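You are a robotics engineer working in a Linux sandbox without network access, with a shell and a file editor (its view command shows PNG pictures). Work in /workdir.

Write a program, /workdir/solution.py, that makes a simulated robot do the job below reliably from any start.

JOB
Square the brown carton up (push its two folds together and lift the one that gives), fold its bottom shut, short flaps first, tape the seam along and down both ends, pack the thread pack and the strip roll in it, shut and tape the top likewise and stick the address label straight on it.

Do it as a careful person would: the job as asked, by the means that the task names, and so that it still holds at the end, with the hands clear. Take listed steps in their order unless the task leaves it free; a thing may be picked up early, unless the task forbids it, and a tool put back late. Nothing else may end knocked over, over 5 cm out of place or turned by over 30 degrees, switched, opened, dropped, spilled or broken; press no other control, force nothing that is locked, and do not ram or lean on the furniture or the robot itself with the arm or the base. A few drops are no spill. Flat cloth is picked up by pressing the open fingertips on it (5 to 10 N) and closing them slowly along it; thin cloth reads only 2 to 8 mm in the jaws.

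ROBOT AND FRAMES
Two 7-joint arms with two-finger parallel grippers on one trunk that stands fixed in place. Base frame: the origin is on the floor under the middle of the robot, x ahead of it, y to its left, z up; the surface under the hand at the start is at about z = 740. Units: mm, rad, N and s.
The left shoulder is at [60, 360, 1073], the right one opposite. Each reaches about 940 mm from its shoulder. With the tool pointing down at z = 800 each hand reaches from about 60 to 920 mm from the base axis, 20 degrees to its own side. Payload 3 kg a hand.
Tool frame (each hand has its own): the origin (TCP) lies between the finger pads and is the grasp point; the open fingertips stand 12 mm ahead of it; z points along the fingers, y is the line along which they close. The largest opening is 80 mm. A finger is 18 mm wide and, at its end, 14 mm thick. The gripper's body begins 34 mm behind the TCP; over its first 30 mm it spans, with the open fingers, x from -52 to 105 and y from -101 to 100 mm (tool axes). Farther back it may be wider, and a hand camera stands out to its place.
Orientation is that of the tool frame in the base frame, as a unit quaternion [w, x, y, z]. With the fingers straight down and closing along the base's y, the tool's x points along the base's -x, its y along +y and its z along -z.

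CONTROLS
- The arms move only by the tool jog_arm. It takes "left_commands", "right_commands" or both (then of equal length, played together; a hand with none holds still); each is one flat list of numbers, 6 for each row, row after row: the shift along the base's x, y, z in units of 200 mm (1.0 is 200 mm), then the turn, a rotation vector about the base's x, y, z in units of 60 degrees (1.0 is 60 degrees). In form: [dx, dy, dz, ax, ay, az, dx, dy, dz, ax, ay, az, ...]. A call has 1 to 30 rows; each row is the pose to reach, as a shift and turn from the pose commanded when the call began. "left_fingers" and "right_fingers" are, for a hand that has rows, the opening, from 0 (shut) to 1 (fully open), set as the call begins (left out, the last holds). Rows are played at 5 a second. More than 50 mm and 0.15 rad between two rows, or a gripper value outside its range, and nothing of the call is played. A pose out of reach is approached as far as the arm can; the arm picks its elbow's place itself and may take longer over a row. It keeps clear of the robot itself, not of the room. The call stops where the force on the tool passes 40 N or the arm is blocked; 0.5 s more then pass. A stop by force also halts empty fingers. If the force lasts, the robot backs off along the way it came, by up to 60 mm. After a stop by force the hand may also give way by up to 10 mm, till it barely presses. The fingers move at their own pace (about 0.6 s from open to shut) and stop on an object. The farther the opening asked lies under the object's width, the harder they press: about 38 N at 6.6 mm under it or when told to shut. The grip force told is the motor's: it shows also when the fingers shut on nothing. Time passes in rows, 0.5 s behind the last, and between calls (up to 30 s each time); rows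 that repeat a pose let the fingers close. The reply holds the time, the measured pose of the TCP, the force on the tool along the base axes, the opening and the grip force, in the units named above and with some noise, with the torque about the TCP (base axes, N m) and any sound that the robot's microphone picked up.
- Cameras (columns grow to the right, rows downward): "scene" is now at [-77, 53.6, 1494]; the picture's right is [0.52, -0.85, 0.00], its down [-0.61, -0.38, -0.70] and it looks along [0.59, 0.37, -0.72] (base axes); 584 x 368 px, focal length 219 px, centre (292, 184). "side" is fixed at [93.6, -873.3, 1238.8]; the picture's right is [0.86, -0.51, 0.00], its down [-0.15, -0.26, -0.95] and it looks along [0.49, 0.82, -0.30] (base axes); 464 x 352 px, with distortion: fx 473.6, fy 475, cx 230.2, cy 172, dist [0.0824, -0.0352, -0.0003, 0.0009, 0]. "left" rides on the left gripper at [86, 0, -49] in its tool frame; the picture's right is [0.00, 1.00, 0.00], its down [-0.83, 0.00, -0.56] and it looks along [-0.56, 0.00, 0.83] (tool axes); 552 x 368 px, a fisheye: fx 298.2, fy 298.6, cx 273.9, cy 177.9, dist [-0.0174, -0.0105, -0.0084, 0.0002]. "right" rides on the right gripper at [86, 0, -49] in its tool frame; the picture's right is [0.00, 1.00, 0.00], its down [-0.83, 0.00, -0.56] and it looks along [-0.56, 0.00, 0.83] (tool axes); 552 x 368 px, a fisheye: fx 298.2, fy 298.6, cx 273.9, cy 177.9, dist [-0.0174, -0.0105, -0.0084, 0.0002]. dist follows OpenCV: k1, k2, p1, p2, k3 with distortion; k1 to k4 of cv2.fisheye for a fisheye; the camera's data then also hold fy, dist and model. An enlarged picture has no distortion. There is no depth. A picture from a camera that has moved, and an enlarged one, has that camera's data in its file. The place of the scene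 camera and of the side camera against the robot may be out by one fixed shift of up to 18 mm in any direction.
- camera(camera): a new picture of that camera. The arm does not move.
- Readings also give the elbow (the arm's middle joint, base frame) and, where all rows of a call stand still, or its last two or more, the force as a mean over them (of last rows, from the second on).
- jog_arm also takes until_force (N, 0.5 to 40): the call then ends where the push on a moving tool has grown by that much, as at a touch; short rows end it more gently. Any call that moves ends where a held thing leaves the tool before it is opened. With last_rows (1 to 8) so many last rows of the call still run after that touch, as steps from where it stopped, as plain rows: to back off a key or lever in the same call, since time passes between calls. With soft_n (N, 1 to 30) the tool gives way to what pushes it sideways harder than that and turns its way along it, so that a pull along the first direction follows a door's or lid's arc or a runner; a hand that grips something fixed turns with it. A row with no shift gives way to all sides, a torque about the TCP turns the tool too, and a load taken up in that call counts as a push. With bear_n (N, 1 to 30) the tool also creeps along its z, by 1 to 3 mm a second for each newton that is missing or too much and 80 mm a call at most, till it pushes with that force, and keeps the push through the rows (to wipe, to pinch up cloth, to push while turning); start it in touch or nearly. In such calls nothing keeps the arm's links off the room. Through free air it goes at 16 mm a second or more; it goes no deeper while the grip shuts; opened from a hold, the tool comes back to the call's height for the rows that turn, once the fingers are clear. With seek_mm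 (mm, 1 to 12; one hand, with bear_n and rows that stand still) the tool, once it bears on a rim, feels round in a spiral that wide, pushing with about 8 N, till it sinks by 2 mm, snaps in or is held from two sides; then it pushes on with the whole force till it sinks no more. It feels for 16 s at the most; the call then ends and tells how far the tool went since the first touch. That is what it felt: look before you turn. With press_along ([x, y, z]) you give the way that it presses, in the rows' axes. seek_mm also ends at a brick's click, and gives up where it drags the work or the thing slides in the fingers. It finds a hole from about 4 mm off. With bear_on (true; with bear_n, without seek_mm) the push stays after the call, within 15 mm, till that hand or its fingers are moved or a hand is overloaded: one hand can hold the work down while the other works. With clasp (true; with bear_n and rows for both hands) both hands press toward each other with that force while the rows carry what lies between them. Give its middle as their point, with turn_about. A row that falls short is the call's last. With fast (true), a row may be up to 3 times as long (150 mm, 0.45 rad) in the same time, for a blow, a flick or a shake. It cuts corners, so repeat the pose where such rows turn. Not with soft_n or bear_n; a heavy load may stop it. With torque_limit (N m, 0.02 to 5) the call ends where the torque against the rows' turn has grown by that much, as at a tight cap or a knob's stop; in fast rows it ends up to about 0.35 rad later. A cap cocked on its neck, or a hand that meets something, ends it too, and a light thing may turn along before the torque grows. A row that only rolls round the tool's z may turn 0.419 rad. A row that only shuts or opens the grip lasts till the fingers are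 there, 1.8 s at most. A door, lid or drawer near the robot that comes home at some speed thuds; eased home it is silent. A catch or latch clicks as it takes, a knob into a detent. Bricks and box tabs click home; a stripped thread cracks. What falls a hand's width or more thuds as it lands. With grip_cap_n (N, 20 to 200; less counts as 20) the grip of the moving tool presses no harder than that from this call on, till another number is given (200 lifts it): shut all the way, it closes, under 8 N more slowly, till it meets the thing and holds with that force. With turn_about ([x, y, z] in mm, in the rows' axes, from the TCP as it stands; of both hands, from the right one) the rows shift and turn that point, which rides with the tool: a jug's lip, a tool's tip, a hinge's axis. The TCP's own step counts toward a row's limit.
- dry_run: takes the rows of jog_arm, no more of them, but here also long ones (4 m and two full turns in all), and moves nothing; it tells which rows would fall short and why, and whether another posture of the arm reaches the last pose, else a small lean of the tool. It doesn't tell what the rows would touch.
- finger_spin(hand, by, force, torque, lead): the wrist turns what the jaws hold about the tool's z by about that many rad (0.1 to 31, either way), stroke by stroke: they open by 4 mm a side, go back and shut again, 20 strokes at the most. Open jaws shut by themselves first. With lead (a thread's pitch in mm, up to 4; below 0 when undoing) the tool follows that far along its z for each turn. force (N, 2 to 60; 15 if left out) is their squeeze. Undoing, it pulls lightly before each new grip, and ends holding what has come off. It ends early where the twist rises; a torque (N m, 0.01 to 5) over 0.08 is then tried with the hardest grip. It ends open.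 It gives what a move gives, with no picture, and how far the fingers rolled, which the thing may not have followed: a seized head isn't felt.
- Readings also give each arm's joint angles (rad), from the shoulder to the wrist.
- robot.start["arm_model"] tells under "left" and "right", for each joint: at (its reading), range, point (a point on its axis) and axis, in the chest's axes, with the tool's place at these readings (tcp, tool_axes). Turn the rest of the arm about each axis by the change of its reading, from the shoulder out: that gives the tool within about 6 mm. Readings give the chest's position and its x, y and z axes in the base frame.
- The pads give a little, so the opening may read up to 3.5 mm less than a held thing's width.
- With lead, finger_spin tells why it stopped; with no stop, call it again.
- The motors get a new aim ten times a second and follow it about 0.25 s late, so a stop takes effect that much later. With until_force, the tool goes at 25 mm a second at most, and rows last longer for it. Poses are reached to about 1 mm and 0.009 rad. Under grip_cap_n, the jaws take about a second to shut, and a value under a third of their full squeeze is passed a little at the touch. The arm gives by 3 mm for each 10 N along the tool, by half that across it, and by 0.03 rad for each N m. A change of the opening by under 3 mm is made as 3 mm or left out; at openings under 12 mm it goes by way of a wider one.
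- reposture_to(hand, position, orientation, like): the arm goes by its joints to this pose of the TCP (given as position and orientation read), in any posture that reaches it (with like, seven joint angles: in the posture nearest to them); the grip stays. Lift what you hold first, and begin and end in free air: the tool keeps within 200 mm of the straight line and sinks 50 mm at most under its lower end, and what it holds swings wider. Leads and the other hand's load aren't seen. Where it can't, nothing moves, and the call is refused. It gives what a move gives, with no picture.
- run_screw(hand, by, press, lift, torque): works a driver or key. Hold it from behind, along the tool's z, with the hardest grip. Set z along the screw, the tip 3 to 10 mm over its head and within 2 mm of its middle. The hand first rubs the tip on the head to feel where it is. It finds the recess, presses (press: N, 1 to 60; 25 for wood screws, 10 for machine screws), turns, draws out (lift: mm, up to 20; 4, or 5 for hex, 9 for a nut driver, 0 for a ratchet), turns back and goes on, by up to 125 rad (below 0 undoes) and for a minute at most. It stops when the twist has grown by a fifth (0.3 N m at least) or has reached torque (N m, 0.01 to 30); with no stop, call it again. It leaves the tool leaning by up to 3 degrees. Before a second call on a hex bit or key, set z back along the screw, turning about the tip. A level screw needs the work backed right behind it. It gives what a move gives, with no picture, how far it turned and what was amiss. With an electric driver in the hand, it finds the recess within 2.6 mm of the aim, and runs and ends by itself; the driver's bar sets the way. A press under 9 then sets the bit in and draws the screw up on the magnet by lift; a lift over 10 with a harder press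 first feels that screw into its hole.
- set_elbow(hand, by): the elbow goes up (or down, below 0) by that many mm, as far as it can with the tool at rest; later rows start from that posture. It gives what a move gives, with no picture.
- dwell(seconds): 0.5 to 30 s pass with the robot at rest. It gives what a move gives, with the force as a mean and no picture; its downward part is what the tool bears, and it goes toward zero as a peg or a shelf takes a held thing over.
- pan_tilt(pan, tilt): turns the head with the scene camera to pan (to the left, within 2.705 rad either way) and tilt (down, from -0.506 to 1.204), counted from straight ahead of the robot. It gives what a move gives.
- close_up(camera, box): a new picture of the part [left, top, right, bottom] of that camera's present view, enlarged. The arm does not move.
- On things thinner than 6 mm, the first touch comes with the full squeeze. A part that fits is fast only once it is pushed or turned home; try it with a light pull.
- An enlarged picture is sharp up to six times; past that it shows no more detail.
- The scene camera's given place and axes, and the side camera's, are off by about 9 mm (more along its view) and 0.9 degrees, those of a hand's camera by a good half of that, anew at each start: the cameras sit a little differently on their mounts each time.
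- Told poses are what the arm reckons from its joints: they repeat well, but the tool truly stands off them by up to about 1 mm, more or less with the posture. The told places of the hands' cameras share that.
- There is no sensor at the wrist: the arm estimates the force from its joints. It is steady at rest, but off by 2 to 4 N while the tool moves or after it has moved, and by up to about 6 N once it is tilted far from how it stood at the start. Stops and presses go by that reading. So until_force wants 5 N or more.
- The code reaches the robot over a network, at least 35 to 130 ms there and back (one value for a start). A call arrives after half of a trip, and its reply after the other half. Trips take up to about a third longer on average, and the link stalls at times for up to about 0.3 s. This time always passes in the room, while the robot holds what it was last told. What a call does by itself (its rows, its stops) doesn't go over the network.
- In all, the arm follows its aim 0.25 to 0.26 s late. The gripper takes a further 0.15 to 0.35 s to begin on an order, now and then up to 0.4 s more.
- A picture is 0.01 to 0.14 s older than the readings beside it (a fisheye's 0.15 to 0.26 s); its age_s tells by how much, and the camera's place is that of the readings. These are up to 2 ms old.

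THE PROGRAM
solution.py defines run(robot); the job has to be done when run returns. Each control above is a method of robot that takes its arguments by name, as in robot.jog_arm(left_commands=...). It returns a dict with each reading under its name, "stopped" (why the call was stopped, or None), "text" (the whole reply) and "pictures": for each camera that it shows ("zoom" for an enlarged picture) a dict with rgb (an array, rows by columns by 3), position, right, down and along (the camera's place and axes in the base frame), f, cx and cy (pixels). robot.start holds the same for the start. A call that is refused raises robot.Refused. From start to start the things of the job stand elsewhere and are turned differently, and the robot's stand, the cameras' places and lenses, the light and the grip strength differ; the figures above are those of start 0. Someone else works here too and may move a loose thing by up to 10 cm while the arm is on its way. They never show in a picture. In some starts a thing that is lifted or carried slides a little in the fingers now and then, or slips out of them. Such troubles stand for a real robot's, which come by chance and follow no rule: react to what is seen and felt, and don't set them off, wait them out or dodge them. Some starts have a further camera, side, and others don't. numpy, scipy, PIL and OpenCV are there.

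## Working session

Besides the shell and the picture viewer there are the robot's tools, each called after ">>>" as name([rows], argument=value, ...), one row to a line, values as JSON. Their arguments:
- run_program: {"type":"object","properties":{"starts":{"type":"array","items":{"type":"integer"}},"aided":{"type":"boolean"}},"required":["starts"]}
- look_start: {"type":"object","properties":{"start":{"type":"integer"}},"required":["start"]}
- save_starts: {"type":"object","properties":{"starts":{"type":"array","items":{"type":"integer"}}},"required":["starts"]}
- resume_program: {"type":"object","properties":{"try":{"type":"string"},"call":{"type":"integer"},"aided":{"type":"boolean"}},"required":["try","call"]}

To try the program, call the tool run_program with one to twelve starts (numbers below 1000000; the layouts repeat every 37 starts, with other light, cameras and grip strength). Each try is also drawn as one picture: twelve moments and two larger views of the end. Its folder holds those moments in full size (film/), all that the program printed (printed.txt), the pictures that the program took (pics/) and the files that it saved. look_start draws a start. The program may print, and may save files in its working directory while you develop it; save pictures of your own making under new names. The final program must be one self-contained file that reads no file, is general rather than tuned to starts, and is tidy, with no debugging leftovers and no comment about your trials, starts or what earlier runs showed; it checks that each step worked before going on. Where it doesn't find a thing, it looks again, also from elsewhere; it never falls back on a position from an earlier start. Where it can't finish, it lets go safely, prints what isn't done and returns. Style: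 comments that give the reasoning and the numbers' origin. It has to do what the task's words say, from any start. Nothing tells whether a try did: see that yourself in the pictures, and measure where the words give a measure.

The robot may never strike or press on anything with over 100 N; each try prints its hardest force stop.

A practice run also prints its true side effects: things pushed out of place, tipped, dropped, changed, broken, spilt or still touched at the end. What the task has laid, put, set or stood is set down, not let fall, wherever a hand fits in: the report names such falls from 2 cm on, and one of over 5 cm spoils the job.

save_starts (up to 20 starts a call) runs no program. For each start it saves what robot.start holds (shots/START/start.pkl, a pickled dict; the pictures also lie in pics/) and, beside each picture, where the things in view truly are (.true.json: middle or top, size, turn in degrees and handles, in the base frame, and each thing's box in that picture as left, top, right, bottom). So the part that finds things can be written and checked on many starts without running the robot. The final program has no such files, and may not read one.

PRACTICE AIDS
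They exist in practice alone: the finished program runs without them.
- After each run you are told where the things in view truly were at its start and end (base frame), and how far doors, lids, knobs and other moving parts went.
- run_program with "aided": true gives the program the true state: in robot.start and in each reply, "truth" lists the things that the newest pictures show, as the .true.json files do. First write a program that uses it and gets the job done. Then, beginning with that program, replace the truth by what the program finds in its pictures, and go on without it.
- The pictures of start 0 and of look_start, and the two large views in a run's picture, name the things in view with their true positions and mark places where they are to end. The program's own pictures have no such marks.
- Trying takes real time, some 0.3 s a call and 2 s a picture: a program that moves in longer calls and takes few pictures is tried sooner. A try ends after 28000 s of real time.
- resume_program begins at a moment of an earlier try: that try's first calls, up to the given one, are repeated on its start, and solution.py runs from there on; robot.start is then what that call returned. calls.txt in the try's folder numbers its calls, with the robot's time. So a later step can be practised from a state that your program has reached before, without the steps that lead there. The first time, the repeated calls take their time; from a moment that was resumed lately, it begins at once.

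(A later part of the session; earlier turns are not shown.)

```bash
cd /workdir; sed -n 1,470p src/f_job.py
```

```text
# ---------------------------------------------------------------- the job

BOTH = (LEFT, RIGHT)
GOODS = (PACK, ROLL)
PLAY = 18       # the jaws open this much wider than the thing
GUN_READY = gun_pose(vec(100, -250, 980), -25)      # upright beside the work place
FINGER_ROOM = block((-24, 24), (-55, 55), (0,))


class Job:
    def __init__(self, robot):
        self.arms = Arms(robot)
        self.cameras = {name: Camera() for name in ("scene", *BOTH)}
        self.where = {}         # thing: where it was last seen
        self.lie = {thing: thing.lies[0] for thing in THINGS}
        self.fallen = set()     # things that have slipped out, and so may lie otherwise
        self.held = {}          # hand: thing
        self.bench = None       # the work place
        self.carton = None      # the opened carton's place
        self.wall = None        # y of the wall on the left
        self.packed = None      # where in the carton the last packed thing lies
        self.home = {}          # thing: its place, and the hand's position and yaw, to put it back

    def steps(self):
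        return [("draw the flat carton to the work place", self.lay_out),
                ("square the carton up", self.square_up),
                ("stand it bottom up", self.stand_up),
                ("fold the bottom's short flaps", self.fold_bottom_ends),
                ("fold the bottom's long flaps", self.fold_bottom_sides),
                ("tape the bottom", lambda: self.seal(ON_FLAPS)),
                ("turn the carton upright", self.turn_over),
                ("spread the top's long flaps", self.spread),
                ("pack the thread pack", lambda: self.pack(PACK)),
                ("pack the strip roll", lambda: self.pack(ROLL)),
                ("fold the top shut", self.fold_top),
                ("tape the top", lambda: self.seal(ON_BOTTOM)),
                ("stick the label on", self.label)]

    # ------------------------------------------------------------ finding things

    def view(self, name):
        self.arms.call("dwell", seconds=0.5)        # a picture may be 0.26 s old
        picture = self.arms.call("camera", camera=name)["pictures"][name]
        return View(picture, self.cameras[name], self.arms.opening(name) if name in BOTH else None)

    def lift_clear(self, hands):
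        """Up to where a swing passes over all that is on the table."""
        self.arms.rise(hands, 860 if self.carton is None else 975)

    def rest(self, hands=BOTH):
        """Out of the other hand's way, and of the head's view of the table."""
        self.lift_clear(hands)
        for hand in hands:
            self.arms.hover(hand, vec(400, 360 * dict(SIDES)[hand], 1080))

    def lies(self, thing):
        return thing.lies if thing in self.fallen else thing.lies[:1]

    def outline_of(self, thing):
        return footprint(self.lie[thing].solids, [self.where[thing]])

    def survey(self, things, again=False):
        """Rough places from the head, whose mount may put them 60 mm out; asked again, from the hands too."""
        self.arms.call("pan_tilt", pan=0.1 * again, tilt=0.85)
        self.rest()
        views = [self.view("scene")]
        if again:
            self.arms.move(pair((vec(560, 280, 1180), down())))
            views += [self.view(hand) for hand in BOTH]
        for thing in things:
            middle, reach = ((660, 190), (340, 340)) if thing.hand == LEFT else ((660, -280), (340, 230))
            place, mark = max((search(v, thing.colour, lie.solids, vec(*middle), vec(*reach), lie.yaws)
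                               for v in views for lie in self.lies(thing)), key=lambda found: found[1])
            if mark > 0.3:
                self.where[thing] = place
            dbg(self, "survey", thing.name, place, mark)

    def spot(self, thing, reach=130):
        """The thing's place in a new picture of its hand, near where it was last seen, or None."""
        view = self.view(thing.hand)

        def match(lie):
            place = self.where[thing]
            for span in (reach, 20) if reach else ():
                place, mark = search(view, thing.colour, lie.solids, place, span, lie.yaws)
                if mark < 0.25:
                    return -1, None, lie
            place, share = fit([view], thing.colour, rigid(lie.solids), place, (20, 20, 10), (10, 6, 4, 4))
            return share, place, lie

        share, place, lie = max(map(match, self.lies(thing) if reach else [self.lie[thing]]), key=lambda found: found[0])
        if share < (0.45 if view.camera.mount.any() else 0):        # till the mount is known, no outline fits well
            return None
        self.lie[thing] = lie
        if thing is FLAT:
            # The slots between the upper layer's flaps, 30 left of the middle, tell which way round it lies.
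            slots = [block(np.r_[-105:-55:5, 60:110:5], (y - 6, y - 3, y, y + 3, y + 6), (750,)) for y in (30, -30)]
            light = [sample(view.light, view.pixels(placed(s, place))[None]).reshape(-1, 5) for s in slots]
            depth = [np.mean(rows.max(1) - rows.min(1)) for rows in light]
            place[2] = wrap(place[2] + 180 * (depth[1] > depth[0]) + 45) - 45
        self.where[thing] = place
        return place

    def find(self, thing):
        """Looks at the thing from above till it is seen in the middle of the hand's picture."""
        for attempt in range(6):
            if thing not in self.where:
                self.survey([thing], again=attempt > 1)
                continue
            guess = self.where[thing]
            self.lift_clear([thing.hand])
            self.arms.hover(thing.hand, vec(min(guess[0] - thing.back, 780), guess[1], thing.look_height))
            self.arms.grip(thing.hand, 80)
            place = self.spot(thing)
            if place is None:
                del self.where[thing]
            elif np.linalg.norm((place - guess)[:2]) < 35:
                return place
        raise Trouble(f"the {thing.name} isn't to be seen")

    def still_at(self, thing, place, tolerance):
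        seen = self.spot(thing, reach=0)
        return seen is not None and np.linalg.norm((seen - place)[:2]) < tolerance

    def overview(self):
        """Looks over the table from high up. Gives its bare cells, and where its front edge and the wall are."""
        self.lift_clear([LEFT])
        self.arms.hover(LEFT, vec(380, 250, 1230))
        view = self.view(LEFT)
        red, blue, light, seen = view.from_above(
            np.dstack([view.red, view.blue, view.light, view.usable]), CELLS, TABLE).transpose(2, 0, 1)
        xs, ys, seen = CELLS[:, 0, 0], CELLS[0, :, 1], seen > 0.99
        # Shadows on the table are down to -0.45 in light and -0.12 in blue; the floor is darker still.
        bare = seen & (np.abs(red) < 0.12) & (np.abs(blue) < 0.19) & (light > -0.65) & (light < 0.33)
        floor = (seen & (light < -0.7))[:, np.abs(ys - 100) < 150].mean(1) > 0.6
        # The wall is less blue than the table, and dark at its foot.
        across = np.median((blue + 0.3 * light)[np.abs(xs - 600) < 200], axis=0)
        fall = (across[:-3] - across[3:]) * (ys[:-3] > 480)
        return cv2.medianBlur(np.uint8(bare), 3) > 0, xs[floor & (xs < 400)].max(initial=0), ys[fall.argmax() + 1]

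    def calibrate(self, flat):
        """Each hand sees the flat carton from three sides; only the true mounts make all six views agree."""
        views = []
        for hand, side in SIDES:
            self.arms.grip(hand, 80)
            for yaw in (0, -50 * side, -100 * side):
                self.arms.hover(hand, placed(vec(-FLAT.back, 0, FLAT.look_height), (*flat[:2], yaw)), yaw)
                views.append(self.view(hand))
            self.rest([hand])

        def shape(numbers):
            self.cameras[LEFT].mount, self.cameras[RIGHT].mount = numbers[3:9], numbers[9:]
            return rigid(FLAT.solids)(numbers[:3])

        before = np.r_[flat, self.cameras[LEFT].mount, self.cameras[RIGHT].mount]
        numbers, share = fit(views, brown, shape, before, (15, 15, 4, *(5, 5, 10, 0.6, 0.6, 0.6) * 2))
        shape(numbers if share > 0.6 else before)
        if share > 0.6:
            self.where[FLAT] = numbers[:3]
        return share > 0.6

    def measure(self, top, shape, guess, doubt):
        """Both hands look at the carton from either side, and its place is fitted along with the further
        numbers of shape(place, numbers), which are returned."""
        poses = pair((vec(0, 114, top + 230), down(-90)))
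        self.arms.rise(BOTH, top + 130)
        for hand, side in SIDES:
            self.arms.hover(hand, placed(poses[hand][0] + 40 * side * Y, (*self.carton[:2], 0)), -90 * side)
        for attempt in range(2):
            self.arms.move(poses, at=(*self.carton[:2], 25 * attempt), fingers=80)
            views, place = [self.view(hand) for hand in BOTH], self.carton
            if attempt:     # it isn't where it was left
                place, _ = search(views[0], brown, shape((0, 0, 0), guess), place, 120, place[2] + np.arange(-30, 31, 5))
            numbers, share = fit(views, card, lambda n: shape(n[:3], n[3:]), (*place, *guess), (15, 15, 8, *doubt))
            if share > 0.6:
                self.carton = numbers[:3]
                return numbers[3:]
        raise Trouble("the carton doesn't look as it should")

    def measure_flaps(self, middle, short, long, hidden=False):
        """The angles of the two short and the two long flaps on top, which should be about as given."""
        return self.measure(middle + LONG_HINGE + FLAP, lambda place, flaps: standing(middle, place, flaps),
                            (short, short, long, long), (1, 1, 15, 15) if hidden else (15,) * 4)

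    def measure_shut(self, middle):
        self.measure(middle + LONG_HINGE + FLAP, lambda place, _: standing(middle, place, [90] * 4), (), ())

    # ------------------------------------------------------------ picking and placing

    def grip_on(self, thing, place):
        """Where and at which yaw to grip it: of the possible turns, one with room for fingers and hand."""
        lie = self.lie[thing]
        if thing is GUN:
            return vec(*place[:2], lie.grip), place[2]
        low = footprint(FEEDER, [self.where[LABEL]]) if LABEL in self.where else footprint([], [])
        for other in GOODS:
            if other is not thing and other in self.where:
                low |= self.outline_of(other)
        high = CELLS[..., 1] > self.wall
        if self.carton is not None:
            high |= footprint([block((-108, 108), (-135, 135), (0,))], [self.carton])
        fingers, body = hand_solids(lie.width + PLAY)
        low, high = distance(low), distance(high)
        # The pack is gripped 15 off its middle, so that it reaches under the far short flap.
        spots = [placed(vec(-15 * (thing is PACK), 0, lie.grip), (*place[:2], yaw)).tolist() + [yaw]
                 for yaw in (place[2] + np.arange(-360, 361, 180) if len(lie.yaws) > 1 else range(-180, 91, 15))
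                 if -185 < yaw < 95]
        x, y, z, yaw = max(spots, key=lambda s: min(low[footprint(fingers, [(*s[:2], s[3])])].min(), 12)
                           + min(high[footprint(body, [(*s[:2], s[3])])].min(), 20) - abs(s[3] + 15) / 40)
        return vec(x, y, z), yaw

    def take(self, thing):
        """Picks it up and holds it 25 over the table. It may be moved while the hand is on its way, so
        the hand looks again just over it, and the jaws must read the right width."""
        arms, hand = self.arms, thing.hand
        for attempt in range(6):
            place = self.find(thing)
            (position, yaw), width = self.grip_on(thing, place), self.lie[thing].width
            arms.hover(hand, position + 190 * Z, yaw)
            arms.go(hand, (position + 55 * Z, None), fingers=width + PLAY)
            if not self.still_at(thing, place, 4 + attempt):
                continue
            if arms.go(hand, (position, None), step=8, until_force=10):
                continue
            # The goods are light and soft; the gun needs all the grip there is.
            if abs(arms.grip(hand, 0, grip_cap_n=200 if thing is GUN else 20) - width) < 3:
                self.held[hand] = thing
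                if thing is not GUN or GUN not in self.home:
                    self.home[thing] = place, position, yaw
                if self.carry(hand, (position + 25 * Z, None), step=8):
                    return place, position, yaw
            arms.grip(hand, 80)
        raise Trouble(f"the {thing.name} can't be picked up")

    def keeps(self, hand, motion):
        """Moves with the held thing. False if it has slipped out."""
        thing = self.held[hand]
        least = self.lie[thing].width - 6
        try:
            motion()
        except Trouble:
            if self.arms.grip(hand, 0) > least:
                raise
        if self.arms.opening(hand) > least:
            return True
        del self.held[hand]
        self.fallen.add(thing)
        self.where[thing] = vec(*self.arms.pose(hand)[0][:2], 0)
        return False

    def carry(self, hand, *poses, **options):
        return self.keeps(hand, lambda: self.arms.go(hand, *poses, **options))

    def carry_over(self, hand, position, yaw):
        return self.keeps(hand, lambda: self.arms.hover(hand, position, yaw))

    def set_down(self, hand):
        """Lowers the held thing onto the table and lets go. False if it slipped out before."""
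        arms, lie = self.arms, self.lie[self.held[hand]]
        below = vec(*arms.aim[hand][0][:2], lie.grip)
        done = (self.carry(hand, (below + 20 * Z, None), step=25)
                and self.carry(hand, (below - 2 * Z, None), step=4, until_force=6))
        if done:
            del self.held[hand]
            arms.grip(hand, lie.width + PLAY)
        arms.rise([hand], lie.grip + 60)
        return done

    def put_back(self, hand):
        """Brings the held thing to where it came from, picking it up again if it slips out on the way."""
        thing = self.held[hand]
        for _ in range(4):
            place, position, yaw = self.home[thing]
            if thing is GUN:
                over = self.carry(hand, *gun_route(self.where[GUN], place))
            else:
                over = (self.carry(hand, (vec(*self.arms.aim[hand][0][:2], 990), None), step=25)
                        and self.carry_over(hand, position + 200 * Z, yaw))
            if over and self.set_down(hand):
                self.where[thing] = place
                return
            self.take(thing)
        raise Trouble(f"the {thing.name} keeps slipping out")

    def clear(self, zones):
        """Sets goods that lie in the first of the zones aside, out of all the zones if there is room."""
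        moved = False
        for thing in GOODS:
            for _ in range(3):
                if not (self.outline_of(thing) & zones[0]).any():
                    break
                target = self.free_place(thing, self.overview()[0], zones)
                if target is None:
                    break
                place, position, yaw = self.take(thing)
                spin = wrap(target[2] + 45, 180) - 45 - yaw
                end = placed(position - vec(*place[:2], 0), (*target[:2], spin))
                if self.carry(LEFT, (position + 190 * Z, None), step=25) and self.carry_over(LEFT, end + 190 * Z, yaw + spin):
                    self.set_down(LEFT)
                    self.where[thing] = vec(*target[:2], wrap(place[2] + spin, 180))
                self.find(thing)
                moved = True
        return moved

    def free_place(self, thing, bare, zones):
        """The nearest bare place out of the zones, with room for the fingers around it."""
        here = self.where[thing]
        taken = ~(bare | (distance(self.outline_of(thing)) < 30)) | footprint(FEEDER, [self.where[LABEL]])
        for other in GOODS:
            if other is not thing:
                taken |= self.outline_of(other) | footprint([FINGER_ROOM], [self.where[other]])
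        for count in range(len(zones), 0, -1):
            options = []
            for yaw in (0, -45, 45, -90):
                own = footprint(self.lie[thing].solids, [(*CELLS[20, 20], yaw)])[:41, :41]
                gripped = own | footprint([FINGER_ROOM], [(*CELLS[20, 20], yaw)])[:41, :41]
                blocked = (cv2.dilate(np.uint8(distance(taken) < 12), np.uint8(gripped))
                           | cv2.dilate(np.uint8(distance(np.any(zones[:count], axis=0)) < 8), np.uint8(own))) > 0
                blocked |= (CELLS[..., 1] > self.wall - 125) | (CELLS[..., 1] < self.bench[1]) | (CELLS[..., 0] > 820)
                cost = np.linalg.norm(CELLS - here[:2], axis=2) + abs(yaw) / 3 + 1e6 * blocked
                if not blocked.all():
                    options.append((cost.min(), (*CELLS[np.unravel_index(cost.argmin(), cost.shape)], yaw)))
            if options:
                return vec(*min(options)[1])
        return None

    # ------------------------------------------------------------ the flat carton

    def lay_out(self):
        """Draws the flat carton to where both hands get all round it, moving goods that are in the way."""
        arms = self.arms
        self.survey(THINGS)
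        for hand in BOTH:
            self.view(hand)     # from rest a hand sees mostly table, which gives its camera's tint
        if not any(self.calibrate(self.find(FLAT)) for _ in range(3)):
            raise Trouble("the hands' pictures of the flat carton don't agree")
        _, edge, self.wall = self.overview()
        dbg(self, "edge", edge, "wall", self.wall)
        # Near enough for both hands to get behind it, and all on the table; squaring leaves it 70 to the right.
        self.bench = vec(max(450, edge + 125), 60, 0)
        goal = self.bench + (0, 45, 0)
        # Where the left hand works low down, and where the carton's flaps would be in the way of picking.
        work = footprint([block((-300, 125), (-300, 310), (0,)), block((-300, 45), (0, 400), (0,)),
                          block((-300, 175), (-300, 180), (0,))], [self.bench])
        gun = self.find(GUN)
        self.rest([RIGHT])
        obstacles = footprint(GUN_BODY, [gun]) | footprint(FEEDER, [self.find(LABEL)])
        for thing in GOODS:
            self.find(thing)
        for _ in range(14):
            flat = self.find(FLAT)
            if np.linalg.norm((flat - goal)[:2]) < 10 and abs(flat[2]) < 3:
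                self.clear([work])
                if self.calibrate(flat):
                    return
                continue
            route = drag_route(flat, goal, obstacles)
            if self.clear([distance(footprint(FLAT.solids, along(route))) < 12, work]):
                flat = route[0] = self.find(FLAT)
            # The wrists turn along with it, so at most by 40 degrees a stroke.
            self.drag(route[:3] + [vec(*goal[:2], flat[2] - np.clip(flat[2], -40, 40))])
        raise Trouble("the flat carton doesn't follow the fingers")

    def drag(self, route):
        """Both hands aim 5 into the flat carton, which is some 12 N each, and draw it along the route."""
        arms, twist = self.arms, route[0][2] + (route[-1][2] - route[0][2]) / 2

        def pressing(place, height):
            poses = pair((vec(0, 70, height), down(-90)))
            return {hand: arms.absolute(pose, (*place[:2], place[2] - twist), None) for hand, pose in poses.items()}

        for hand, side in SIDES:
            arms.hover(hand, pressing(route[0], 1000)[hand][0] + 80 * side * Y, route[0][2] - twist - 90 * side)
        arms.move(pressing(route[0], 900), pressing(route[0], 780), fingers=50)
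        arms.move(pressing(route[0], 769), step=6)
        arms.move(pressing(route[0], 759), step=2)      # slowly: the table under it doesn't give
        for start, end in zip(route, route[1:]):
            change = end - start
            count = int(np.ceil(max(np.linalg.norm(change[:2]) / 80, abs(change[2]) / 14)))
            for k in range(count):
                arms.tuck()
                arms.move(pressing(start + change * (k + 1) / count, 759), step=20, turn=4)
        arms.shift(BOTH, 30 * Z, step=15)
        arms.move({hand: (arms.aim[hand][0] + vec(0, 60 * side, 70), None) for hand, side in SIDES})
        self.rest()
        self.where[FLAT] = route[-1]

    def measure_walls(self, angle):
        return self.measure(887, lambda place, n: tube(place, n[0]), [angle], [15])[0]

    def push_open(self):
        """Pushes the folds together and lifts the right one till the walls stand upright. Let go, they sink
        back more than half way."""
        arms, flat = self.arms, self.where[FLAT]
        self.carton = vec(*placed(70 * Y, flat)[:2], flat[2])

        def between(angle, press, lift=0, lean=None):
            lean = np.interp(angle, (15, 45), (10, 25)) if lean is None else lean
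            return {LEFT: pusher(angle, press, lift + np.interp(angle, (8, 16), (0, 3)), lean), RIGHT: lifter(angle, press, lift)}

        arms.swing(LEFT, between(2, -20, 150)[LEFT], PUSHING, at=self.carton)
        arms.hover(RIGHT, placed(vec(0, -200, 1000), flat), 90)
        arms.move(between(2, -20, 50), at=self.carton, fingers=50)
        arms.move(between(2, -20, 8), at=self.carton, step=15)
        # The arms give by 10.5 each at the 25 N that it takes; the higher the fold, the less is needed.
        arms.move(between(2, -20), between(2, 10.5), at=self.carton, step=4, hold=2)
        dbg(self, "squeeze", arms.force(LEFT), arms.force(RIGHT))
        arms.move(*(between(a, np.interp(a, (8, 14, 22, 45, 90), (10.5, 7, 4, 3, 2)))
                    for a in (3.5, 5, 6.5, 8, 10, 12, 14, 16, 19, *range(22, 91, 4))), at=self.carton, hold=1)
        dbg(self, "up", arms.force(LEFT), arms.force(RIGHT))
        arms.move(*(between(a, np.interp(a, (30, 50), (-4, 0)), lean=25) for a in range(85, 29, -5)), at=self.carton)
        arms.move({hand: (arms.aim[hand][0] + vec(0, 25 * side, 5), None) for hand, side in SIDES}, step=8)

    def square_up(self):
        """Opens the carton, then bends it past square so that it stays."""
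        arms = self.arms
        self.push_open()
        angle = self.measure_walls(35)
        start = self.carton

        def slid(poses, a):
            """The carton slides over to the work place before the right hand begins to bear on it."""
            by = np.interp(a, (angle, 72), (0, self.bench[1] - start[1])) * Y
            return {hand: (position + by, turn) for hand, (position, turn) in poses.items()}

        def press(a):
            return np.interp(a, (22, 45, 90, 100), (3, 2, 1.5, 0))

        def astride(a):
            return bender(a, press(a), np.interp(a, (angle, angle + 7, 75, 90, 105, 125), (0, 2, 1, -6, -5, -1)))

        arms.swing(LEFT, pusher(angle, -25, 150, 25), PUSHING, at=start)
        arms.hover(RIGHT, placed(bender(angle, -32, 160)[0], start), start[2])
        arms.move({LEFT: pusher(angle, -25, 40, 25), RIGHT: bender(angle, -32, 55)}, at=start, fingers=50)
        arms.move({LEFT: pusher(angle, -10, 1.5, 25), RIGHT: bender(angle, -32, 0)}, at=start, step=10)
        arms.move({LEFT: pusher(angle, 2.5, 1.5, 25), RIGHT: bender(angle, 2.5, 0)}, at=start, step=6)
        dbg(self, "astride", arms.force(LEFT), arms.force(RIGHT))
        arms.move(*(slid({LEFT: pusher(a, press(a), 1.5, 25), RIGHT: astride(a)}, a) for a in (*np.arange(angle + 5, 87, 5), 89, 93)),
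                  at=start, step=14, hold=1)
        dbg(self, "square", arms.force(LEFT), arms.force(RIGHT))
        arms.shift([LEFT], 12 * Y, step=3)
        arms.shift([LEFT], vec(0, 18, 5))
        arms.shift([LEFT], vec(0, 30, 200))
        self.carton = vec(*placed((self.bench[1] - start[1]) * Y, start)[:2], start[2])
        furthest = 130      # held there for 30 s, the creases come back to square
        for _ in range(3):
            arms.go(RIGHT, *(astride(a) for a in np.linspace(95, furthest, 9)), at=self.carton, step=13, hold=1)
            arms.call("dwell", seconds=30)
            dbg(self, "bent", arms.force(RIGHT))
            arms.go(RIGHT, *(bender(a, press(a), np.interp(a, (95, 125), (2, -1))) for a in np.linspace(furthest - 4, 95, 8)),
                    at=self.carton, step=13, hold=1)
            arms.shift([RIGHT], vec(0, -30, 50), step=15)
            left = self.measure_walls(90)
            if left > 87.5:
                return
            # Not yet square: the right hand alone presses on the top wall and draws it over again.
            furthest = min(furthest + 90 - left, 138)
            self.rest([LEFT])
            position, turn = bender(90, -5, 0)
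            position = position + vec(0, 140 * -cos(left), 140 * (sin(left) - 1))
            arms.go(RIGHT, (position + 100 * Z, turn), (position + 20 * Z, turn), at=self.carton, fingers=50)
            arms.go(RIGHT, (position - 5 * Z, turn), at=self.carton, step=4, hold=1)
        raise Trouble("the carton doesn't stay square")

    # ------------------------------------------------------------ turning the carton

    def tip(self, half, heights, contact, pitch, opening, like=None):
        """Clasps the carton between the fingertips of both hands, lifts it, tips it away by 90 degrees
        and sets it down at the work place. `heights` are its middle's before, on the way and after;
```

```bash
cd /workdir; sed -n 470,900p src/f_job.py; cat dev/mk.py dev/hook.py dev/loop_gun.py dev/ex.py
```

```text
        and sets it down at the work place. `heights` are its middle's before, on the way and after;
        `contact` is the fingers' place (x, z) from that middle, and `pitch` their turn at the start."""
        arms, start, end = self.arms, self.carton, self.bench

        def clasp(share, height, squeeze):
            place = start + (end - start) * share
            tipped = rot(Z, place[2]) @ rot(Y, 90 * share)
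            turn = rot(Y, pitch) @ rot(X, -80) @ down(90)
            poses = pair((vec(contact[0], half - squeeze, contact[1]) - turn @ vec(9, 0, 12), turn))
            return {hand: (vec(*place[:2], height) + tipped @ p, tipped @ r) for hand, (p, r) in poses.items()}

        before, lifted, after = heights
        if like:
            for hand, pose in clasp(0, before + 200, -60).items():
                arms.swing(hand, pose, like)
        arms.move(clasp(0, before + 110, -35), fingers=opening)
        arms.move(clasp(0, before, -20), step=25)
        arms.move(clasp(0, before, 8), step=4, hold=2)
        dbg(self, "clasp", arms.force(LEFT), arms.force(RIGHT))
        if arms.force(LEFT)[1] - arms.force(RIGHT)[1] < 12:
            raise Trouble("the carton isn't between the hands")
        arms.move(clasp(0, before + 10, 8), *(clasp(k, lifted, 8) for k in np.linspace(0, 1, 7)), clasp(1, after + 10, 8),
                  step=12, turn=5)
        arms.move(clasp(1, after, 8), step=4, hold=1)
        arms.move(clasp(1, after, -8), step=4)
        arms.move(clasp(1, after, -35), clasp(1, after + 110, -45), step=30)
        self.carton = end.copy()

    def stand_up(self):
        self.tip(HALF_LONG, (TABLE + HALF_WIDE, 893, ON_FLAPS + 2), (0, 25), -45, 70, CLASPING)
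        self.carton[2] = 90     # the seam now runs across
        if np.abs(self.measure_flaps(ON_FLAPS, 0, 0)).max() > 20:
            raise Trouble("the carton doesn't stand on its flaps")

    def turn_over(self):
        self.tip(HALF_WIDE, (ON_FLAPS, 905, TABLE + HALF_LONG), (0, 0), -90, 50, TIPPING)
        self.tip(HALF_WIDE, (TABLE + HALF_LONG, 905, ON_BOTTOM), (-26, 15), -90, 50)
        if np.abs(self.measure_flaps(ON_BOTTOM, 0, 0)).max() > 25:
            raise Trouble("the carton doesn't stand upright")

    # ------------------------------------------------------------ folding

    def fold_bottom_ends(self):
        """The inner finger of each open hand pushes a short flap in and down past shut, so that it stays."""
        arms = self.arms

        def astride(out, up):
            return pair((vec(0, out + 40, ON_FLAPS + 60.5 + up), down()))

        for _ in range(2):
            across = self.carton - (0, 0, 90)
            arms.move(astride(140, 200), astride(130, 40), at=across, fingers=80, step=30)
            arms.move(*(astride(*p) for p in ((95, 38), (82, 33), (82, -26))), at=across, step=5)
            arms.move(*(astride(*p) for p in ((84, -30), (86, -33), (89, -35), (92, -36), (95, -36))), at=across, step=2, hold=10)
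            arms.move(astride(82, -15), astride(82, 30), at=across, step=10)
            arms.move(astride(82, 100), at=across)
            if self.measure_flaps(ON_FLAPS, 90, 0)[:2].min() > 65:
                return
        raise Trouble("the short flaps spring back")

    def fold_bottom_sides(self):
        """Turns the carton by one long flap till the seam points ahead, then folds both long flaps."""
        arms, start = self.arms, self.carton - (0, 0, 90)
        self.rest([LEFT])
        pinch = (vec(71.75, 0, ON_FLAPS + 99.5), down(90))
        arms.go(RIGHT, (pinch[0] + 75 * Z, pinch[1]), at=start, fingers=30)
        arms.go(RIGHT, pinch, at=start, step=15)
        if not 1.5 < arms.grip(RIGHT, 0) < 6:
            raise Trouble("the long flap isn't between the fingers")
        end = self.bench - (0, 0, 90)
        arms.go(RIGHT, *(arms.absolute(pinch, start + (end - start) * k, None) for k in np.arange(1, 10) / 9), hold=1)
        arms.grip(RIGHT, 30)
        arms.shift([RIGHT], 60 * Z, step=20)
        self.carton = self.bench.copy()
        self.measure_flaps(ON_FLAPS, 90, 0, hidden=True)
        for hand, pose in at_long_flaps(ON_FLAPS, 128, 160, 70).items():
            arms.swing(hand, pose, FOLDING, at=self.carton)
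        arms.move(at_long_flaps(ON_FLAPS, 38, 60, 70), at=self.carton, fingers=40)
        arms.move(*(at_long_flaps(ON_FLAPS, *folding(a, np.interp(a, (30, 80), (58, 42))), 70)
                    for a in (0, 20, 40, 55, 70, 80, 88)),
                  at_long_flaps(ON_FLAPS, -42, 8, 70), at=self.carton, step=4, hold=15)
        self.leave_flaps(ON_FLAPS)

    def leave_flaps(self, middle):
        """The long flaps spring back about half way; from there one hand can shut both."""
        self.arms.move(*(at_long_flaps(middle, *p, 70) for p in ((-27, 45), (28, 70), (110, 130))), at=self.carton, step=15)
        if self.measure_flaps(middle, 90, 45, hidden=True)[2:].min() < 28:
            raise Trouble("the long flaps spring back")

    def spread(self):
        """Bends the top's long flaps outward, to make room for the body of the hand that packs."""
        arms = self.arms
        over = spreading(0) + (-4, 0)
        for hand, pose in at_long_flaps(ON_BOTTOM, 100, 200, 45).items():
            arms.swing(hand, pose, FOLDING, at=self.carton)
        arms.move(at_long_flaps(ON_BOTTOM, *(over + (0, 60)), 45), at_long_flaps(ON_BOTTOM, *(over + (0, 25)), 45),
                  at=self.carton, fingers=40)
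        arms.move(*(at_long_flaps(ON_BOTTOM, *p, 45) for p in (over, *map(spreading, (0, 10, 20, 30, 45, 60, 75, 90, 100)))),
                  at=self.carton, step=5, hold=10)
        arms.move(*(at_long_flaps(ON_BOTTOM, *p, 45) for p in (*map(spreading, (90, 75, 60, 45)), (120, 120))),
                  at=self.carton, step=12)
        if self.measure_flaps(ON_BOTTOM, 0, -50)[2:].max() > -35:
            raise Trouble("the long flaps don't stay spread")

    def pack(self, thing):
        """The pack goes in at the far end and the roll at the other, each with the hand's camera towards
        the middle, where there is room for it. The hand's body stops at the rim, the goods 10 over the floor."""
        arms, low = self.arms, 805
        if thing is PACK:
            (x, y), yaw, inward = (25, 10), 0, 0
        else:
            x, y, _ = max(block((-44, 44), (-10, 10), (797,)), key=lambda p: np.linalg.norm(self.packed - p, axis=1).min())
            yaw, inward = -180 * (x < 0), -12 * np.sign(x)
        self.rest()
        for _ in range(4):
            _, position, _ = self.take(thing)
            over = placed(vec(x + inward, y, low + 190), self.carton)
            if (self.carry(LEFT, (vec(*position[:2], over[2]), None), step=25)
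                    and self.carry_over(LEFT, over, yaw + self.carton[2])
                    and self.carry(LEFT, (vec(x + inward, y, low + 48), None), at=self.carton, step=15)
                    and self.carry(LEFT, (vec(x, y, low + 44), None), (vec(x, y, low), None), at=self.carton, step=4, hold=1)):
                dbg(self, "in", arms.force(LEFT))
                del self.held[LEFT]
                arms.grip(LEFT, self.lie[thing].width + 10)
                arms.go(LEFT, (vec(x, y, low + 44), None), (vec(x + inward, y, low + 50), None), at=self.carton, step=15)
            self.packed = self.look_inside(thing)
            if self.packed is not None:
                del self.where[thing]
                self.measure_flaps(ON_BOTTOM, 0, -55)
                return
            self.measure_flaps(ON_BOTTOM, 0, -55)
            self.rest()
        raise Trouble(f"the {thing.name} keeps slipping out")

    def look_inside(self, thing):
        """The places, in the carton's axes, that show the thing's colour in there; None if it isn't in."""
        self.arms.rise([LEFT], 995)
        self.arms.hover(LEFT, placed(vec(60, 0, 1000), self.carton), self.carton[2])
        self.arms.go(LEFT, (vec(53, 0, 990), rot(Y, 28) @ down()), at=self.carton, fingers=80)    # the camera looks down
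        view, cells = self.view(LEFT), block(range(-96, 97, 4), range(-68, 69, 4), (797,))
        seen = cells[sample(view.likeness(thing.colour), view.pixels(placed(cells, self.carton))[None])[0] > 0]
        dbg(self, "inside", 16 * len(seen), seen.sum(0) / max(len(seen), 1))
        return seen if len(seen) > 60 else None     # 1000 mm2, less than half the roll's end

    def fold_top(self):
        """The goods keep the short flaps from being bent past shut, so one hand holds them down while the
        other brings the first long flap over them."""
        arms, rim = self.arms, ON_BOTTOM + LONG_HINGE

        def astride(out, up):
            return {LEFT: (vec(out + 40, 0, rim + 10.5 + up), down(-90)), RIGHT: (vec(-out - 40, 0, rim + 10.5 + up), down(90))}

        def fold(hand):
            arms.swing(hand, at_long_flaps(ON_BOTTOM, 130, 150, 70)[hand], FOLDING, at=self.carton)
            arms.go(hand, *(at_long_flaps(ON_BOTTOM, *p, 70)[hand] for p in ((110, 60), (100, -8), folding(-80) - (0, 8))),
                    at=self.carton, fingers=50, step=15)
            arms.go(hand, *(at_long_flaps(ON_BOTTOM, *folding(a), 70)[hand]
                            for a in (-80, -70, -55, -40, -20, 0, 20, 40, 55, 70, 80)), at=self.carton, step=6, hold=1)

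        shut = at_long_flaps(ON_BOTTOM, *(folding(90, 42) - (0, 6)), 70)
        arms.move({LEFT: (vec(170, 114, rim + 200), None), RIGHT: (vec(-170, -114, rim + 200), None)},
                  astride(130, 130), astride(130, 40), at=self.carton, fingers=80)
        arms.move(*(astride(*p) for p in ((95, 38), (82, 33), (82, -13))), at=self.carton, step=5, hold=10)
        arms.move(astride(82, 30), astride(100, 90), at=self.carton, step=12)
        arms.go(RIGHT, (vec(-100, -250, rim + 190), None), at=self.carton)
        arms.go(LEFT, (vec(0, 40, rim + 110), None), (vec(0, 40, rim + 50), None), at=self.carton)
        arms.go(LEFT, (vec(0, 40, rim + 8), None), at=self.carton, step=5, hold=1)
        fold(RIGHT)
        arms.go(LEFT, (vec(0, 40, rim + 60), None), (vec(0, 220, rim + 200), None), at=self.carton, step=20)
        arms.go(RIGHT, shut[RIGHT], at=self.carton, step=3, hold=1)
        fold(LEFT)
        arms.move(shut, at=self.carton, step=3, hold=25)
        self.leave_flaps(ON_BOTTOM)

    # ------------------------------------------------------------ taping

    def hold_shut(self, top, x):
        """The left hand, open across the seam, presses both long flaps down with about 15 N."""
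        self.arms.hover(LEFT, placed(vec(x, 0, top + 120), self.carton), self.carton[2])
        self.arms.go(LEFT, (vec(x, 0, top + 65), None), at=self.carton, fingers=70)
        self.arms.go(LEFT, (vec(x, 0, top + 5), None), at=self.carton, step=5, hold=1)
        dbg(self, "hold", self.arms.force(LEFT))

    def stand_off(self, top):
        self.arms.shift([LEFT], 27 * Z, step=6)
        self.arms.rise([LEFT], top + 100)
        self.arms.hover(LEFT, placed(vec(40, 230, top + 130), self.carton))

    def fetch_gun(self):
        """Takes the gun and turns it upright beside the carton. If it slides in the fingers, its roller is
        no longer where it should be, so it is put down and taken anew."""
        arms = self.arms
        for _ in range(5):
            place, _, _ = self.take(GUN)
            seat = self.seat()
            if not (self.carry(RIGHT, *gun_route(place, (*GUN_SPOT, -90)), *GUN_RISING)
                    and self.keeps(RIGHT, lambda: arms.swing(RIGHT, GUN_READY, TAPING, at=self.bench))):
                continue
            if np.abs(self.seat() / seat - 1).max() < 0.1:
                return
            self.return_gun()
        raise Trouble("the tape gun keeps slipping")

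    def seat(self):
        """The handle's widths at two places in the picture of the hand that holds it. It is 40 from the camera,
        so they change by a tenth when the roller moves by 4 to 10."""
        handle = self.view(RIGHT).likeness(red)[:, 130:420] > 0
        dbg(self, "seat", handle[20:60].sum() / 40, handle[180:220].sum() / 40)
        return vec(handle[20:60].sum(), handle[180:220].sum()) + 1

    def return_gun(self):
        self.where[GUN] = vec(*GUN_SPOT, -90)
        if not (self.carry(RIGHT, GUN_READY, at=self.bench) and self.carry(RIGHT, *GUN_RISING[::-1])):
            self.take(GUN)
        self.put_back(RIGHT)
        self.rest([RIGHT])

    def seal(self, middle):
        top = middle + LONG_HINGE + 1.75
        self.rest()
        self.fetch_gun()
        self.hold_shut(top, -67)
        self.tape(top)
        self.stand_off(top)
        self.rest([LEFT])
        self.arms.rise([RIGHT], 1100)
        self.arms.go(RIGHT, gun_pose(vec(0, -60, 990), 12), at=self.bench)
        self.return_gun()
        self.measure_shut(middle)
        if not self.taped(top):
            raise Trouble("the tape doesn't hold the flaps")

    def taped(self, top):
        """Looks from two opposite corners: the seam and both ends must be redder than the card beside them."""
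        self.arms.move(pair((vec(0, 150, top + 140), down(-90))), at=self.carton - (0, 0, 58))
        shares = []
        for hand, side in SIDES:
            view = self.view(hand)
            for line in (block(side * np.arange(0, 96, 5), (0,), (top,)),
                         block((side * HALF_LONG,), (0,), top - np.arange(8, 41, 3))):
                middle, *beside = (sample(view.red, view.pixels(placed(line + y * Y, self.carton))[None]) for y in (0, -45, 45))
                shares.append(np.mean(middle - np.mean(beside, axis=0) > 0.05))     # tape adds 0.18, or 0.1 seen aslant
                dbg(self, "tape", (100 * (middle - np.mean(beside, axis=0))).astype(int))
        self.arms.move(pair((vec(0, 150, top + 200), down(-90))), at=(*self.carton[:2], 0))
        return min(shares) > 0.7

    def tape(self, top):
        """Runs the gun's roller up the far end, along the seam towards the robot and down the near end.
        Each point is (x, height over the top, lean of the gun[, side that is pressed, force])."""
        arms = self.arms
        shift, length = 4.0, ROLLER[0]       # learnt by touch: the ends' offset along x, the roller's reach
        far, on_top, near, end = X, Z, -X, HALF_LONG + 8.5      # the roller is soft: 8.5 from the wall
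        seated = arms.opening(RIGHT)
        deep = 42       # with the tape's loose end, a good half of the wall, as on the leaflet

        def roll(*points, step=5):
            """Gives how far (x, z) the roller stays from the last point: 0 if it presses as asked."""
            arms.go(RIGHT, *(gun_pose(vec(x + shift, 0, top + up), lean, length, *push) for x, up, lean, *push in points),
                    at=self.carton, step=step, turn=3, hold=1)
            (x, up, _, *push), (position, turn) = points[-1], arms.pose(RIGHT)
            lever = -turn @ vec(length, ROLLER[1], 0)
            # A weak grip is levered open: the handle then turns in it by the extra opening over the fingers' 18.
< truncated lines 263-285 >
...e edge without a push, and down well past the flaps' ends, which would catch the roller.
        roll((end + 2, 10, -22), (end - 2, 19, -20), (92, 18, -15), step=3)
        if abs(roll((89, 12, -15, 7 * on_top), (75, 12, -15, 7 * on_top), step=3)[0]) > 6:
            raise Trouble("the roller is caught at the carton's edge")
        arms.heard = ""
        self.stand_off(top)
        for x, lean, force in ((55, 5, 10), (10, 12, 10), (-40, 12, 10), (-70, 25, 9), (-90, 42, 6)):
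            miss = roll((x, 12, lean, force * on_top), step=6)[1]
            if lean < 20:
                length += 0.6 * miss
                shift -= 0.6 * miss * sin(22)
        if "rip" not in arms.heard:
            raise Trouble("no tape comes off the roll")
        # Pressing on the near end would slide the carton away, so the left hand holds it again.
        self.hold_shut(top, 78)
        roll((-101, 12, 45, 6 * on_top), step=3)
        # Till it bears on the wall, the roller is up to 8 higher than asked, and it mustn't land on the edge.
        roll((-116, 12, 52), (-124, 4, 60), (-122, -13, 62), step=3)
        shift -= 2
        lean_on((-end, -13, 62, 6 * near))
        shift += 0.5 * roll((-end, -28, 56, 6 * near))[0]
        shift += 0.5 * roll((-end, -deep, 50, 5.5 * near))[0]
        arms.heard = ""
        for lean in (46, 42, 38, 34, 30):       # tilting brings the blade onto the tape
            roll((-end, -deep, lean, 3 * near))
            if "snap" in arms.heard:
                break
        else:
            raise Trouble("the tape doesn't tear off")
        roll((-end - 25, -deep, lean))

    # ------------------------------------------------------------ the label

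    def peel(self):
        """The left hand takes the label by its free end and draws it up off the feeder. Gives the hand's
        turn in the label's axes."""
        arms, end = self.arms, vec(-48, 0, 815)     # 9 in from that end
        for attempt in range(4):
            place = self.find(LABEL)
            turn = peeling(np.clip(22 - place[2], 20, 45))      # keeps the arm's posture, and its elbow off the wall
            arms.swing(LEFT, (end + (-70, 0, 170), turn), PEELING, at=place)
            arms.go(LEFT, (end + (-70, 0, 110), turn), at=place, fingers=36, step=20)
            if not self.still_at(LABEL, place, 5 + attempt):
                continue
            arms.go(LEFT, (end + (-50, 0, 3), turn), at=place, step=20)
            arms.go(LEFT, (end + 3 * Z, turn), (end + 22 * Z, turn), at=place, step=6, hold=1)
            arms.grip(LEFT, 0, grip_cap_n=200)
            arms.go(LEFT, *((end + (-back, 0, up), turn) for back, up in ((10, 40), (25, 70), (40, 110), (60, 200))),
                    at=place, step=10)
            if self.paper_share(placed(block(range(-20, 51, 10), range(-30, 31, 10), (815,)), place)) < 0.6:
                return turn
        raise Trouble("the label doesn't come off its feeder")

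    def paper_share(self, points):
        view = self.view(LEFT)
        likeness = sample(view.likeness(paper), view.pixels(points)[None])
        share = np.sum(likeness > 0) / max(np.count_nonzero(likeness), 1)
        dbg(self, "paper", share)
        return share

    def label(self):
        """The left hand lays the label down, far end first; the right hand presses that end on and then
        dabs all over it. It goes lengthwise beside the seam, as on the leaflet."""
        arms, middle = self.arms, vec(-18, 30, ON_BOTTOM + LONG_HINGE + 1.75)    # leaves the hand's body off the carton
        self.rest()
        turn = self.peel()

        def over(x, y, z, turn=None):
            return middle + (x, y, z), turn

        arms.go(LEFT, over(-18, 100, 150, turn), over(-18, 0, 110), at=self.carton, hold=2)
        # The label hangs from the fingers; they go back as they sink, so that it lies down flat.
        arms.go(LEFT, over(-19, 0, 85), over(-30, 0, 68), over(-39, 0, 48), over(-46, 0, 27), at=self.carton, step=5, hold=1)
        if self.paper_share(placed(middle + block(range(20, 51, 10), range(-30, 31, 10), (0,)), self.carton)) < 0.5:
            raise Trouble("the label didn't come along")
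        arms.go(RIGHT, over(97, -180, 130, down(90)), over(42, 0, 60, down(180)), over(42, 0, 25), at=self.carton, fingers=0)
        arms.go(RIGHT, over(42, 0, 8), at=self.carton, step=3, hold=2)      # 4 into the top, about 12 N
        arms.go(LEFT, over(-45, 0, 29), at=self.carton, fingers=14, hold=3)
        arms.go(LEFT, over(-58, 0, 32), over(-83, 0, 40), at=self.carton, step=3)
        arms.go(RIGHT, over(42, 0, 28), over(110, -110, 60), at=self.carton, step=20)        # lets the left hand rise
        arms.go(LEFT, over(-65, 0, 90), at=self.carton)
        arms.hover(LEFT, vec(400, 360, 1080))
        for x, y in ((17, 0), (-13, 0), (-43, 0), (-43, 22), (0, 22), (43, 22), (43, -22), (0, -22), (-43, -22)):
            arms.go(RIGHT, over(x, y, 28), over(x, y, 17), at=self.carton, step=15)
            arms.go(RIGHT, over(x, y, 8), at=self.carton, step=3, hold=2)
            arms.shift([RIGHT], 20 * Z, step=10)
        arms.go(RIGHT, over(57, -140, 150, down(90)), at=self.carton)
        self.rest([RIGHT])
        if not self.labelled(middle):
            raise Trouble("the label isn't straight on the carton")
        self.rest()

    def labelled(self, middle):
        self.arms.hover(LEFT, placed(middle + (-50, 0, 170), self.carton))
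        self.arms.grip(LEFT, 80)
        aim = vec(*placed(middle, self.carton)[:2], self.carton[2])
        place, share = fit([self.view(LEFT)], paper, rigid([LABEL.solids[0] + (middle[2] - LABEL.top) * Z]), aim, (10, 10, 5))
        dbg(self, "label", place - aim, share)
        return share > 0.5 and abs(place[2] - aim[2]) < 5

    # ------------------------------------------------------------ giving up

    def let_go(self):
        """Puts back what the hands hold and takes them clear, each as far as it can be done."""
        for hand, side in SIDES:
            try:
                if hand not in self.held:
                    self.arms.grip(hand, max(self.arms.opening(hand), 30))
                    self.arms.shift([hand], vec(0, 15 * side, 30), step=5)
                elif hand == RIGHT:
                    self.return_gun()
                else:
                    self.put_back(hand)
                self.rest([hand])
            except (Trouble, self.arms.robot.Refused) as trouble:
                print(f"The {hand} hand can't get clear: {trouble}")


def run(robot):
    job = Job(robot)
    steps = job.steps()
    for number, (_, step) in enumerate(steps):
        try:
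            step()
        except (Trouble, robot.Refused) as trouble:
            print(f"Stopped: {trouble}. Not done: {'; '.join(what for what, _ in steps[number:])}.")
            job.let_go()
            return
    print("The carton is packed, taped and labelled.")
# usage: mk.py [final] | mk.py until [run step]
import sys,glob,pickle,os
src=''.join(open(f).read() for f in sorted(glob.glob('/workdir/src/*.py')))
if sys.argv[1]=='final':
    src=''.join(l for l in src.splitlines(True) if 'dbg(' not in l)
else:
    res=None
    if len(sys.argv)>2:
        res=glob.glob('/workdir/runs/%s*/state_%s.pkl'%(sys.argv[2],sys.argv[3]))[0]; print(res,'call',pickle.load(open(res,'rb'))[3])
    src+='\nRESUME=%r; UNTIL=%s; LETGO=%s; QUIET=True\n'%(res,sys.argv[1],bool(os.environ.get('LETGO')))+open('/workdir/dev/hook.py').read()
open('/workdir/solution.py','w').write(src); compile(src,'solution.py','exec')


# ================= dev hook =================
import pickle, json, sys, time
np.set_printoptions(precision=1, suppress=True, linewidth=200)
_call = Arms.call
DEV = {"n": 0, "ey": 0, "F": 0}
def _logged(self, name, **k):
    try: r = _call(self, name, **k); DEV["n"] += 1
    except self.robot.Refused as e: print('  REFUSED after #%d' % DEV['n'], name, k.get('hand'), k.get('position'), e); raise
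    DEV["ey"] = max(DEV["ey"], self.now["left_elbow"][1])
    with open("log.jsonl", "a") as f:
        f.write(json.dumps({"n": DEV["n"], "name": name, "args": k, "r": {a: b for a, b in r.items() if a not in ("pictures", "arm_model")}}, default=lambda o: np.asarray(o).tolist()) + "\n")
    keep = [l for l in r["text"].split("\n") if not l.startswith(("clock", "left_", "right_", "chest", "head pan", "left joints", "right joints", "stops so far", "hardest", "taken", "heard: rip")) and "f, cx and cy" not in l]
    keep = [l for l in keep if "as much as was asked" not in l]
    if name == "reposture_to" and np.abs(np.subtract(k["like"], r[k["hand"] + "_joint angles"])).max() > 0.25: print("  #%d POSTURE" % DEV["n"], k["hand"], np.round(k["like"], 2).tolist(), r[k["hand"] + "_joint angles"])
    if keep: print("  #%d" % DEV["n"], name, " | ".join(keep)[:220])
    if self.now["left_elbow"][1] > 402 and name != "camera": print("  #%d ELBOW" % DEV["n"], self.now["left_elbow"], self.now["left_position"])
    return r
Arms.call = _logged
def _keep_aims(name):
    old = getattr(Arms, name)
    def new(self, *a, **k):
        try: return old(self, *a, **k)
        finally: DEV.setdefault("aims", {})[DEV["n"]] = dict(self.aim); pickle.dump(DEV["aims"], open("aims.pkl", "wb"))
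    setattr(Arms, name, new)
_keep_aims("move"); _keep_aims("swing")
def _truth(job): return {t["name"]: t for t in job.arms.now.get("truth", [])}
def dbg(job, tag, *a):
    T = _truth(job); c = T.get("brown carton")
    o = " C %s y%s t%s" % (c["centre"], c["yaw"], c["tilt"]) if c else ""
    o += " " + " ".join("%s:%d" % ("".join(w[0] for w in n.split()[2:]), t["now"]) for n, t in sorted(T.items()) if "now" in t)
    if tag in ("survey", "tape"): o = ""
    if tag in ("roll", "hold"): o = o.split(" bbf")[0]
    print("  #%d" % DEV["n"], tag, *a, "||" + o if T else "")
def _wrap(name, f):
    old = getattr(Job, name)
    def new(self, *a, **k):
        r = old(self, *a, **k); f(self, r, *a, **k); return r
    setattr(Job, name, new)
_fit = fit
def fit(views, colour, shape, guess, doubt, *a, **k):
    r = _fit(views, colour, shape, guess, doubt, *a, **k); DEV["fit"] = r
    ims = []
    for v in views:
        im = np.clip(v.data["rgb"] * 1.4, 0, 255).astype(np.uint8); S = shape(r[0]); w, n = outline(v, S)
        for u, vv in v.pixels(w @ np.vstack(S)):
            if 0 <= u < im.shape[1] - 1 and 0 <= vv < im.shape[0] - 1: im[int(round(vv)), int(round(u))] = (0, 255, 0)
        ims.append(im)
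    cv2.imwrite("fit_%03d.png" % DEV["n"], np.hstack(ims)[..., ::-1])
    return r
def _spot(job, r, thing, *a, **k):
    t = _truth(job).get({"carton": "brown carton", "tape gun": "red tape gun"}.get(thing.name, thing.name)); e = ""
    if t and r is not None:
        c = vec(*t["centre"][:2]); y = t["yaw"]
        if thing is FLAT: c = c + 70 * vec(cos(y), sin(y))
        if thing is GUN: c = vec(*t["handles"][0][:2]) + 56 * vec(cos(y), sin(y))
        e = "err %s" % vec(*(r[:2] - c), wrap(r[2] - y, 90) if thing is not ROLL else 0)
    print("  #%d spot" % DEV["n"], thing.name, r, "lie%d" % thing.lies.index(job.lie[thing]), "tilt%s" % (t and t.get("tilt")), "share %.2f" % DEV.get("fit", (0, 0))[1], e)
_wrap("spot", _spot)
def _keeps(job, r, hand, *a):
    if not r: print("  #%d SLIP" % DEV["n"], hand, job.arms.pose(hand)[0], job.arms.pose(hand)[1][:, 2], "after %.1f s" % (job.arms.now["clock"] - DEV.get("t0", 0)))
_wrap("keeps", _keeps)
_grip = Arms.grip
def _g(self, hand, opening, **k):
    r = _grip(self, hand, opening, **k)
    if "grip_cap_n" in k: DEV["t0"] = self.now["clock"]
    return r
Arms.grip = _g
for _n in ("measure", "calibrate"):
    _wrap(_n, lambda job, r, *a, _n=_n, **k: dbg(job, _n, DEV["fit"][0], "share %.2f" % DEV["fit"][1]))
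def run(robot):
    job = Job(robot); first = 0
    job.arms.now.setdefault("arm_model", pickle.load(open("/workdir/shots/0/start.pkl", "rb"))["arm_model"])
    if RESUME:
        first, state, aim, DEV["n"] = pickle.load(open(RESUME, "rb"))
        for c, (t, m) in state.pop("cams").items(): job.cameras[c].tint, job.cameras[c].mount = t, m
        things = {t.name: t for t in (FLAT, PACK, ROLL, GUN, LABEL)}
        state["where"] = {things[k]: v for k, v in state["where"].items()}
        state["home"] = {things[k]: v for k, v in state.get("home", {}).items()}
        state["lie"] = {t: t.lies[state.get("lie", {}).get(t.name, 0)] for t in THINGS}; state["fallen"] = {things[k] for k in state.get("fallen", ())}
        state["held"] = {h: things[k] for h, k in state["held"].items()}
        job.__dict__.update(state); job.arms.aim = aim
    for i, (what, step) in enumerate(job.steps()):
        if i < first: continue
        if i > UNTIL: break
        state = {k: v for k, v in job.__dict__.items() if k not in ("arms", "cameras", "where", "held")}
        state["cams"] = {c: (v.tint, v.mount) for c, v in job.cameras.items()}
        state["where"] = {k.name: v for k, v in job.where.items()}
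        state["home"] = {k.name: v for k, v in job.home.items()}
        state["lie"] = {t.name: t.lies.index(l) for t, l in job.lie.items()}; state["fallen"] = [t.name for t in job.fallen]
        state["held"] = {h: k.name for h, k in job.held.items()}
        pickle.dump((i, state, job.arms.aim, DEV["n"]), open("state_%d.pkl" % i, "wb"))
        print("STEP", i, what, "@", DEV["n"], "t=%.0f" % job.arms.now["clock"], "ey %.0f" % DEV["ey"]); DEV["ey"] = 0
        try:
            step()
        except (Trouble, robot.Refused) as e:
            import traceback; traceback.print_exc(limit=-4, file=sys.stdout)
            print("FAILED", what, e, "@", DEV["n"])
            if LETGO: job.let_go()
            break
    if "after" in globals():
        try: after(job, job.arms)
        except (Trouble, robot.Refused) as e:
            import traceback; traceback.print_exc(limit=-4, file=sys.stdout); print("FAILED after", e, "@", DEV["n"])
    print(" " * 3000 if QUIET else "", "END @", DEV["n"], "ey %.0f" % DEV["ey"])

def after(job, arms):
    job.carton = job.bench.copy()
    for i in range(10):
        job.rest(); job.fetch_gun(); arms.call("dwell", seconds=8); job.return_gun(); print("LOOP", i, "@", DEV["n"])
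# ex.py RUN STEP < body : build an experiment; body defines exp(job, arms)
import sys,glob,os
os.system('python3 /workdir/dev/mk.py 12 %s %s'%(sys.argv[1],sys.argv[2]))
s=open('/workdir/solution.py').read()
s=s.replace("    for i, (what, step) in enumerate(job.steps()):\n        if i < first","    if CALL: A = pickle.load(open(RESUME.rsplit('/', 1)[0] + '/aims.pkl', 'rb')); job.arms.aim = A[max(n for n in A if n <= CALL)]; DEV['n'] = CALL\n    return exp(job, job.arms)\n    for i, (what, step) in enumerate(job.steps()):\n        if i < first")
s+='''
CALL='''+(sys.argv[3] if len(sys.argv)>3 else '0')+'''
def tr(job,*a):
    job.arms.call("camera",camera="scene"); dbg(job,*a,*["%s%s F%s"%(h[0],job.arms.pose(h)[0],job.arms.force(h)) for h in BOTH])
'''+sys.stdin.read()
open('/workdir/solution.py','w').write(s); compile(s,'s','exec')
```

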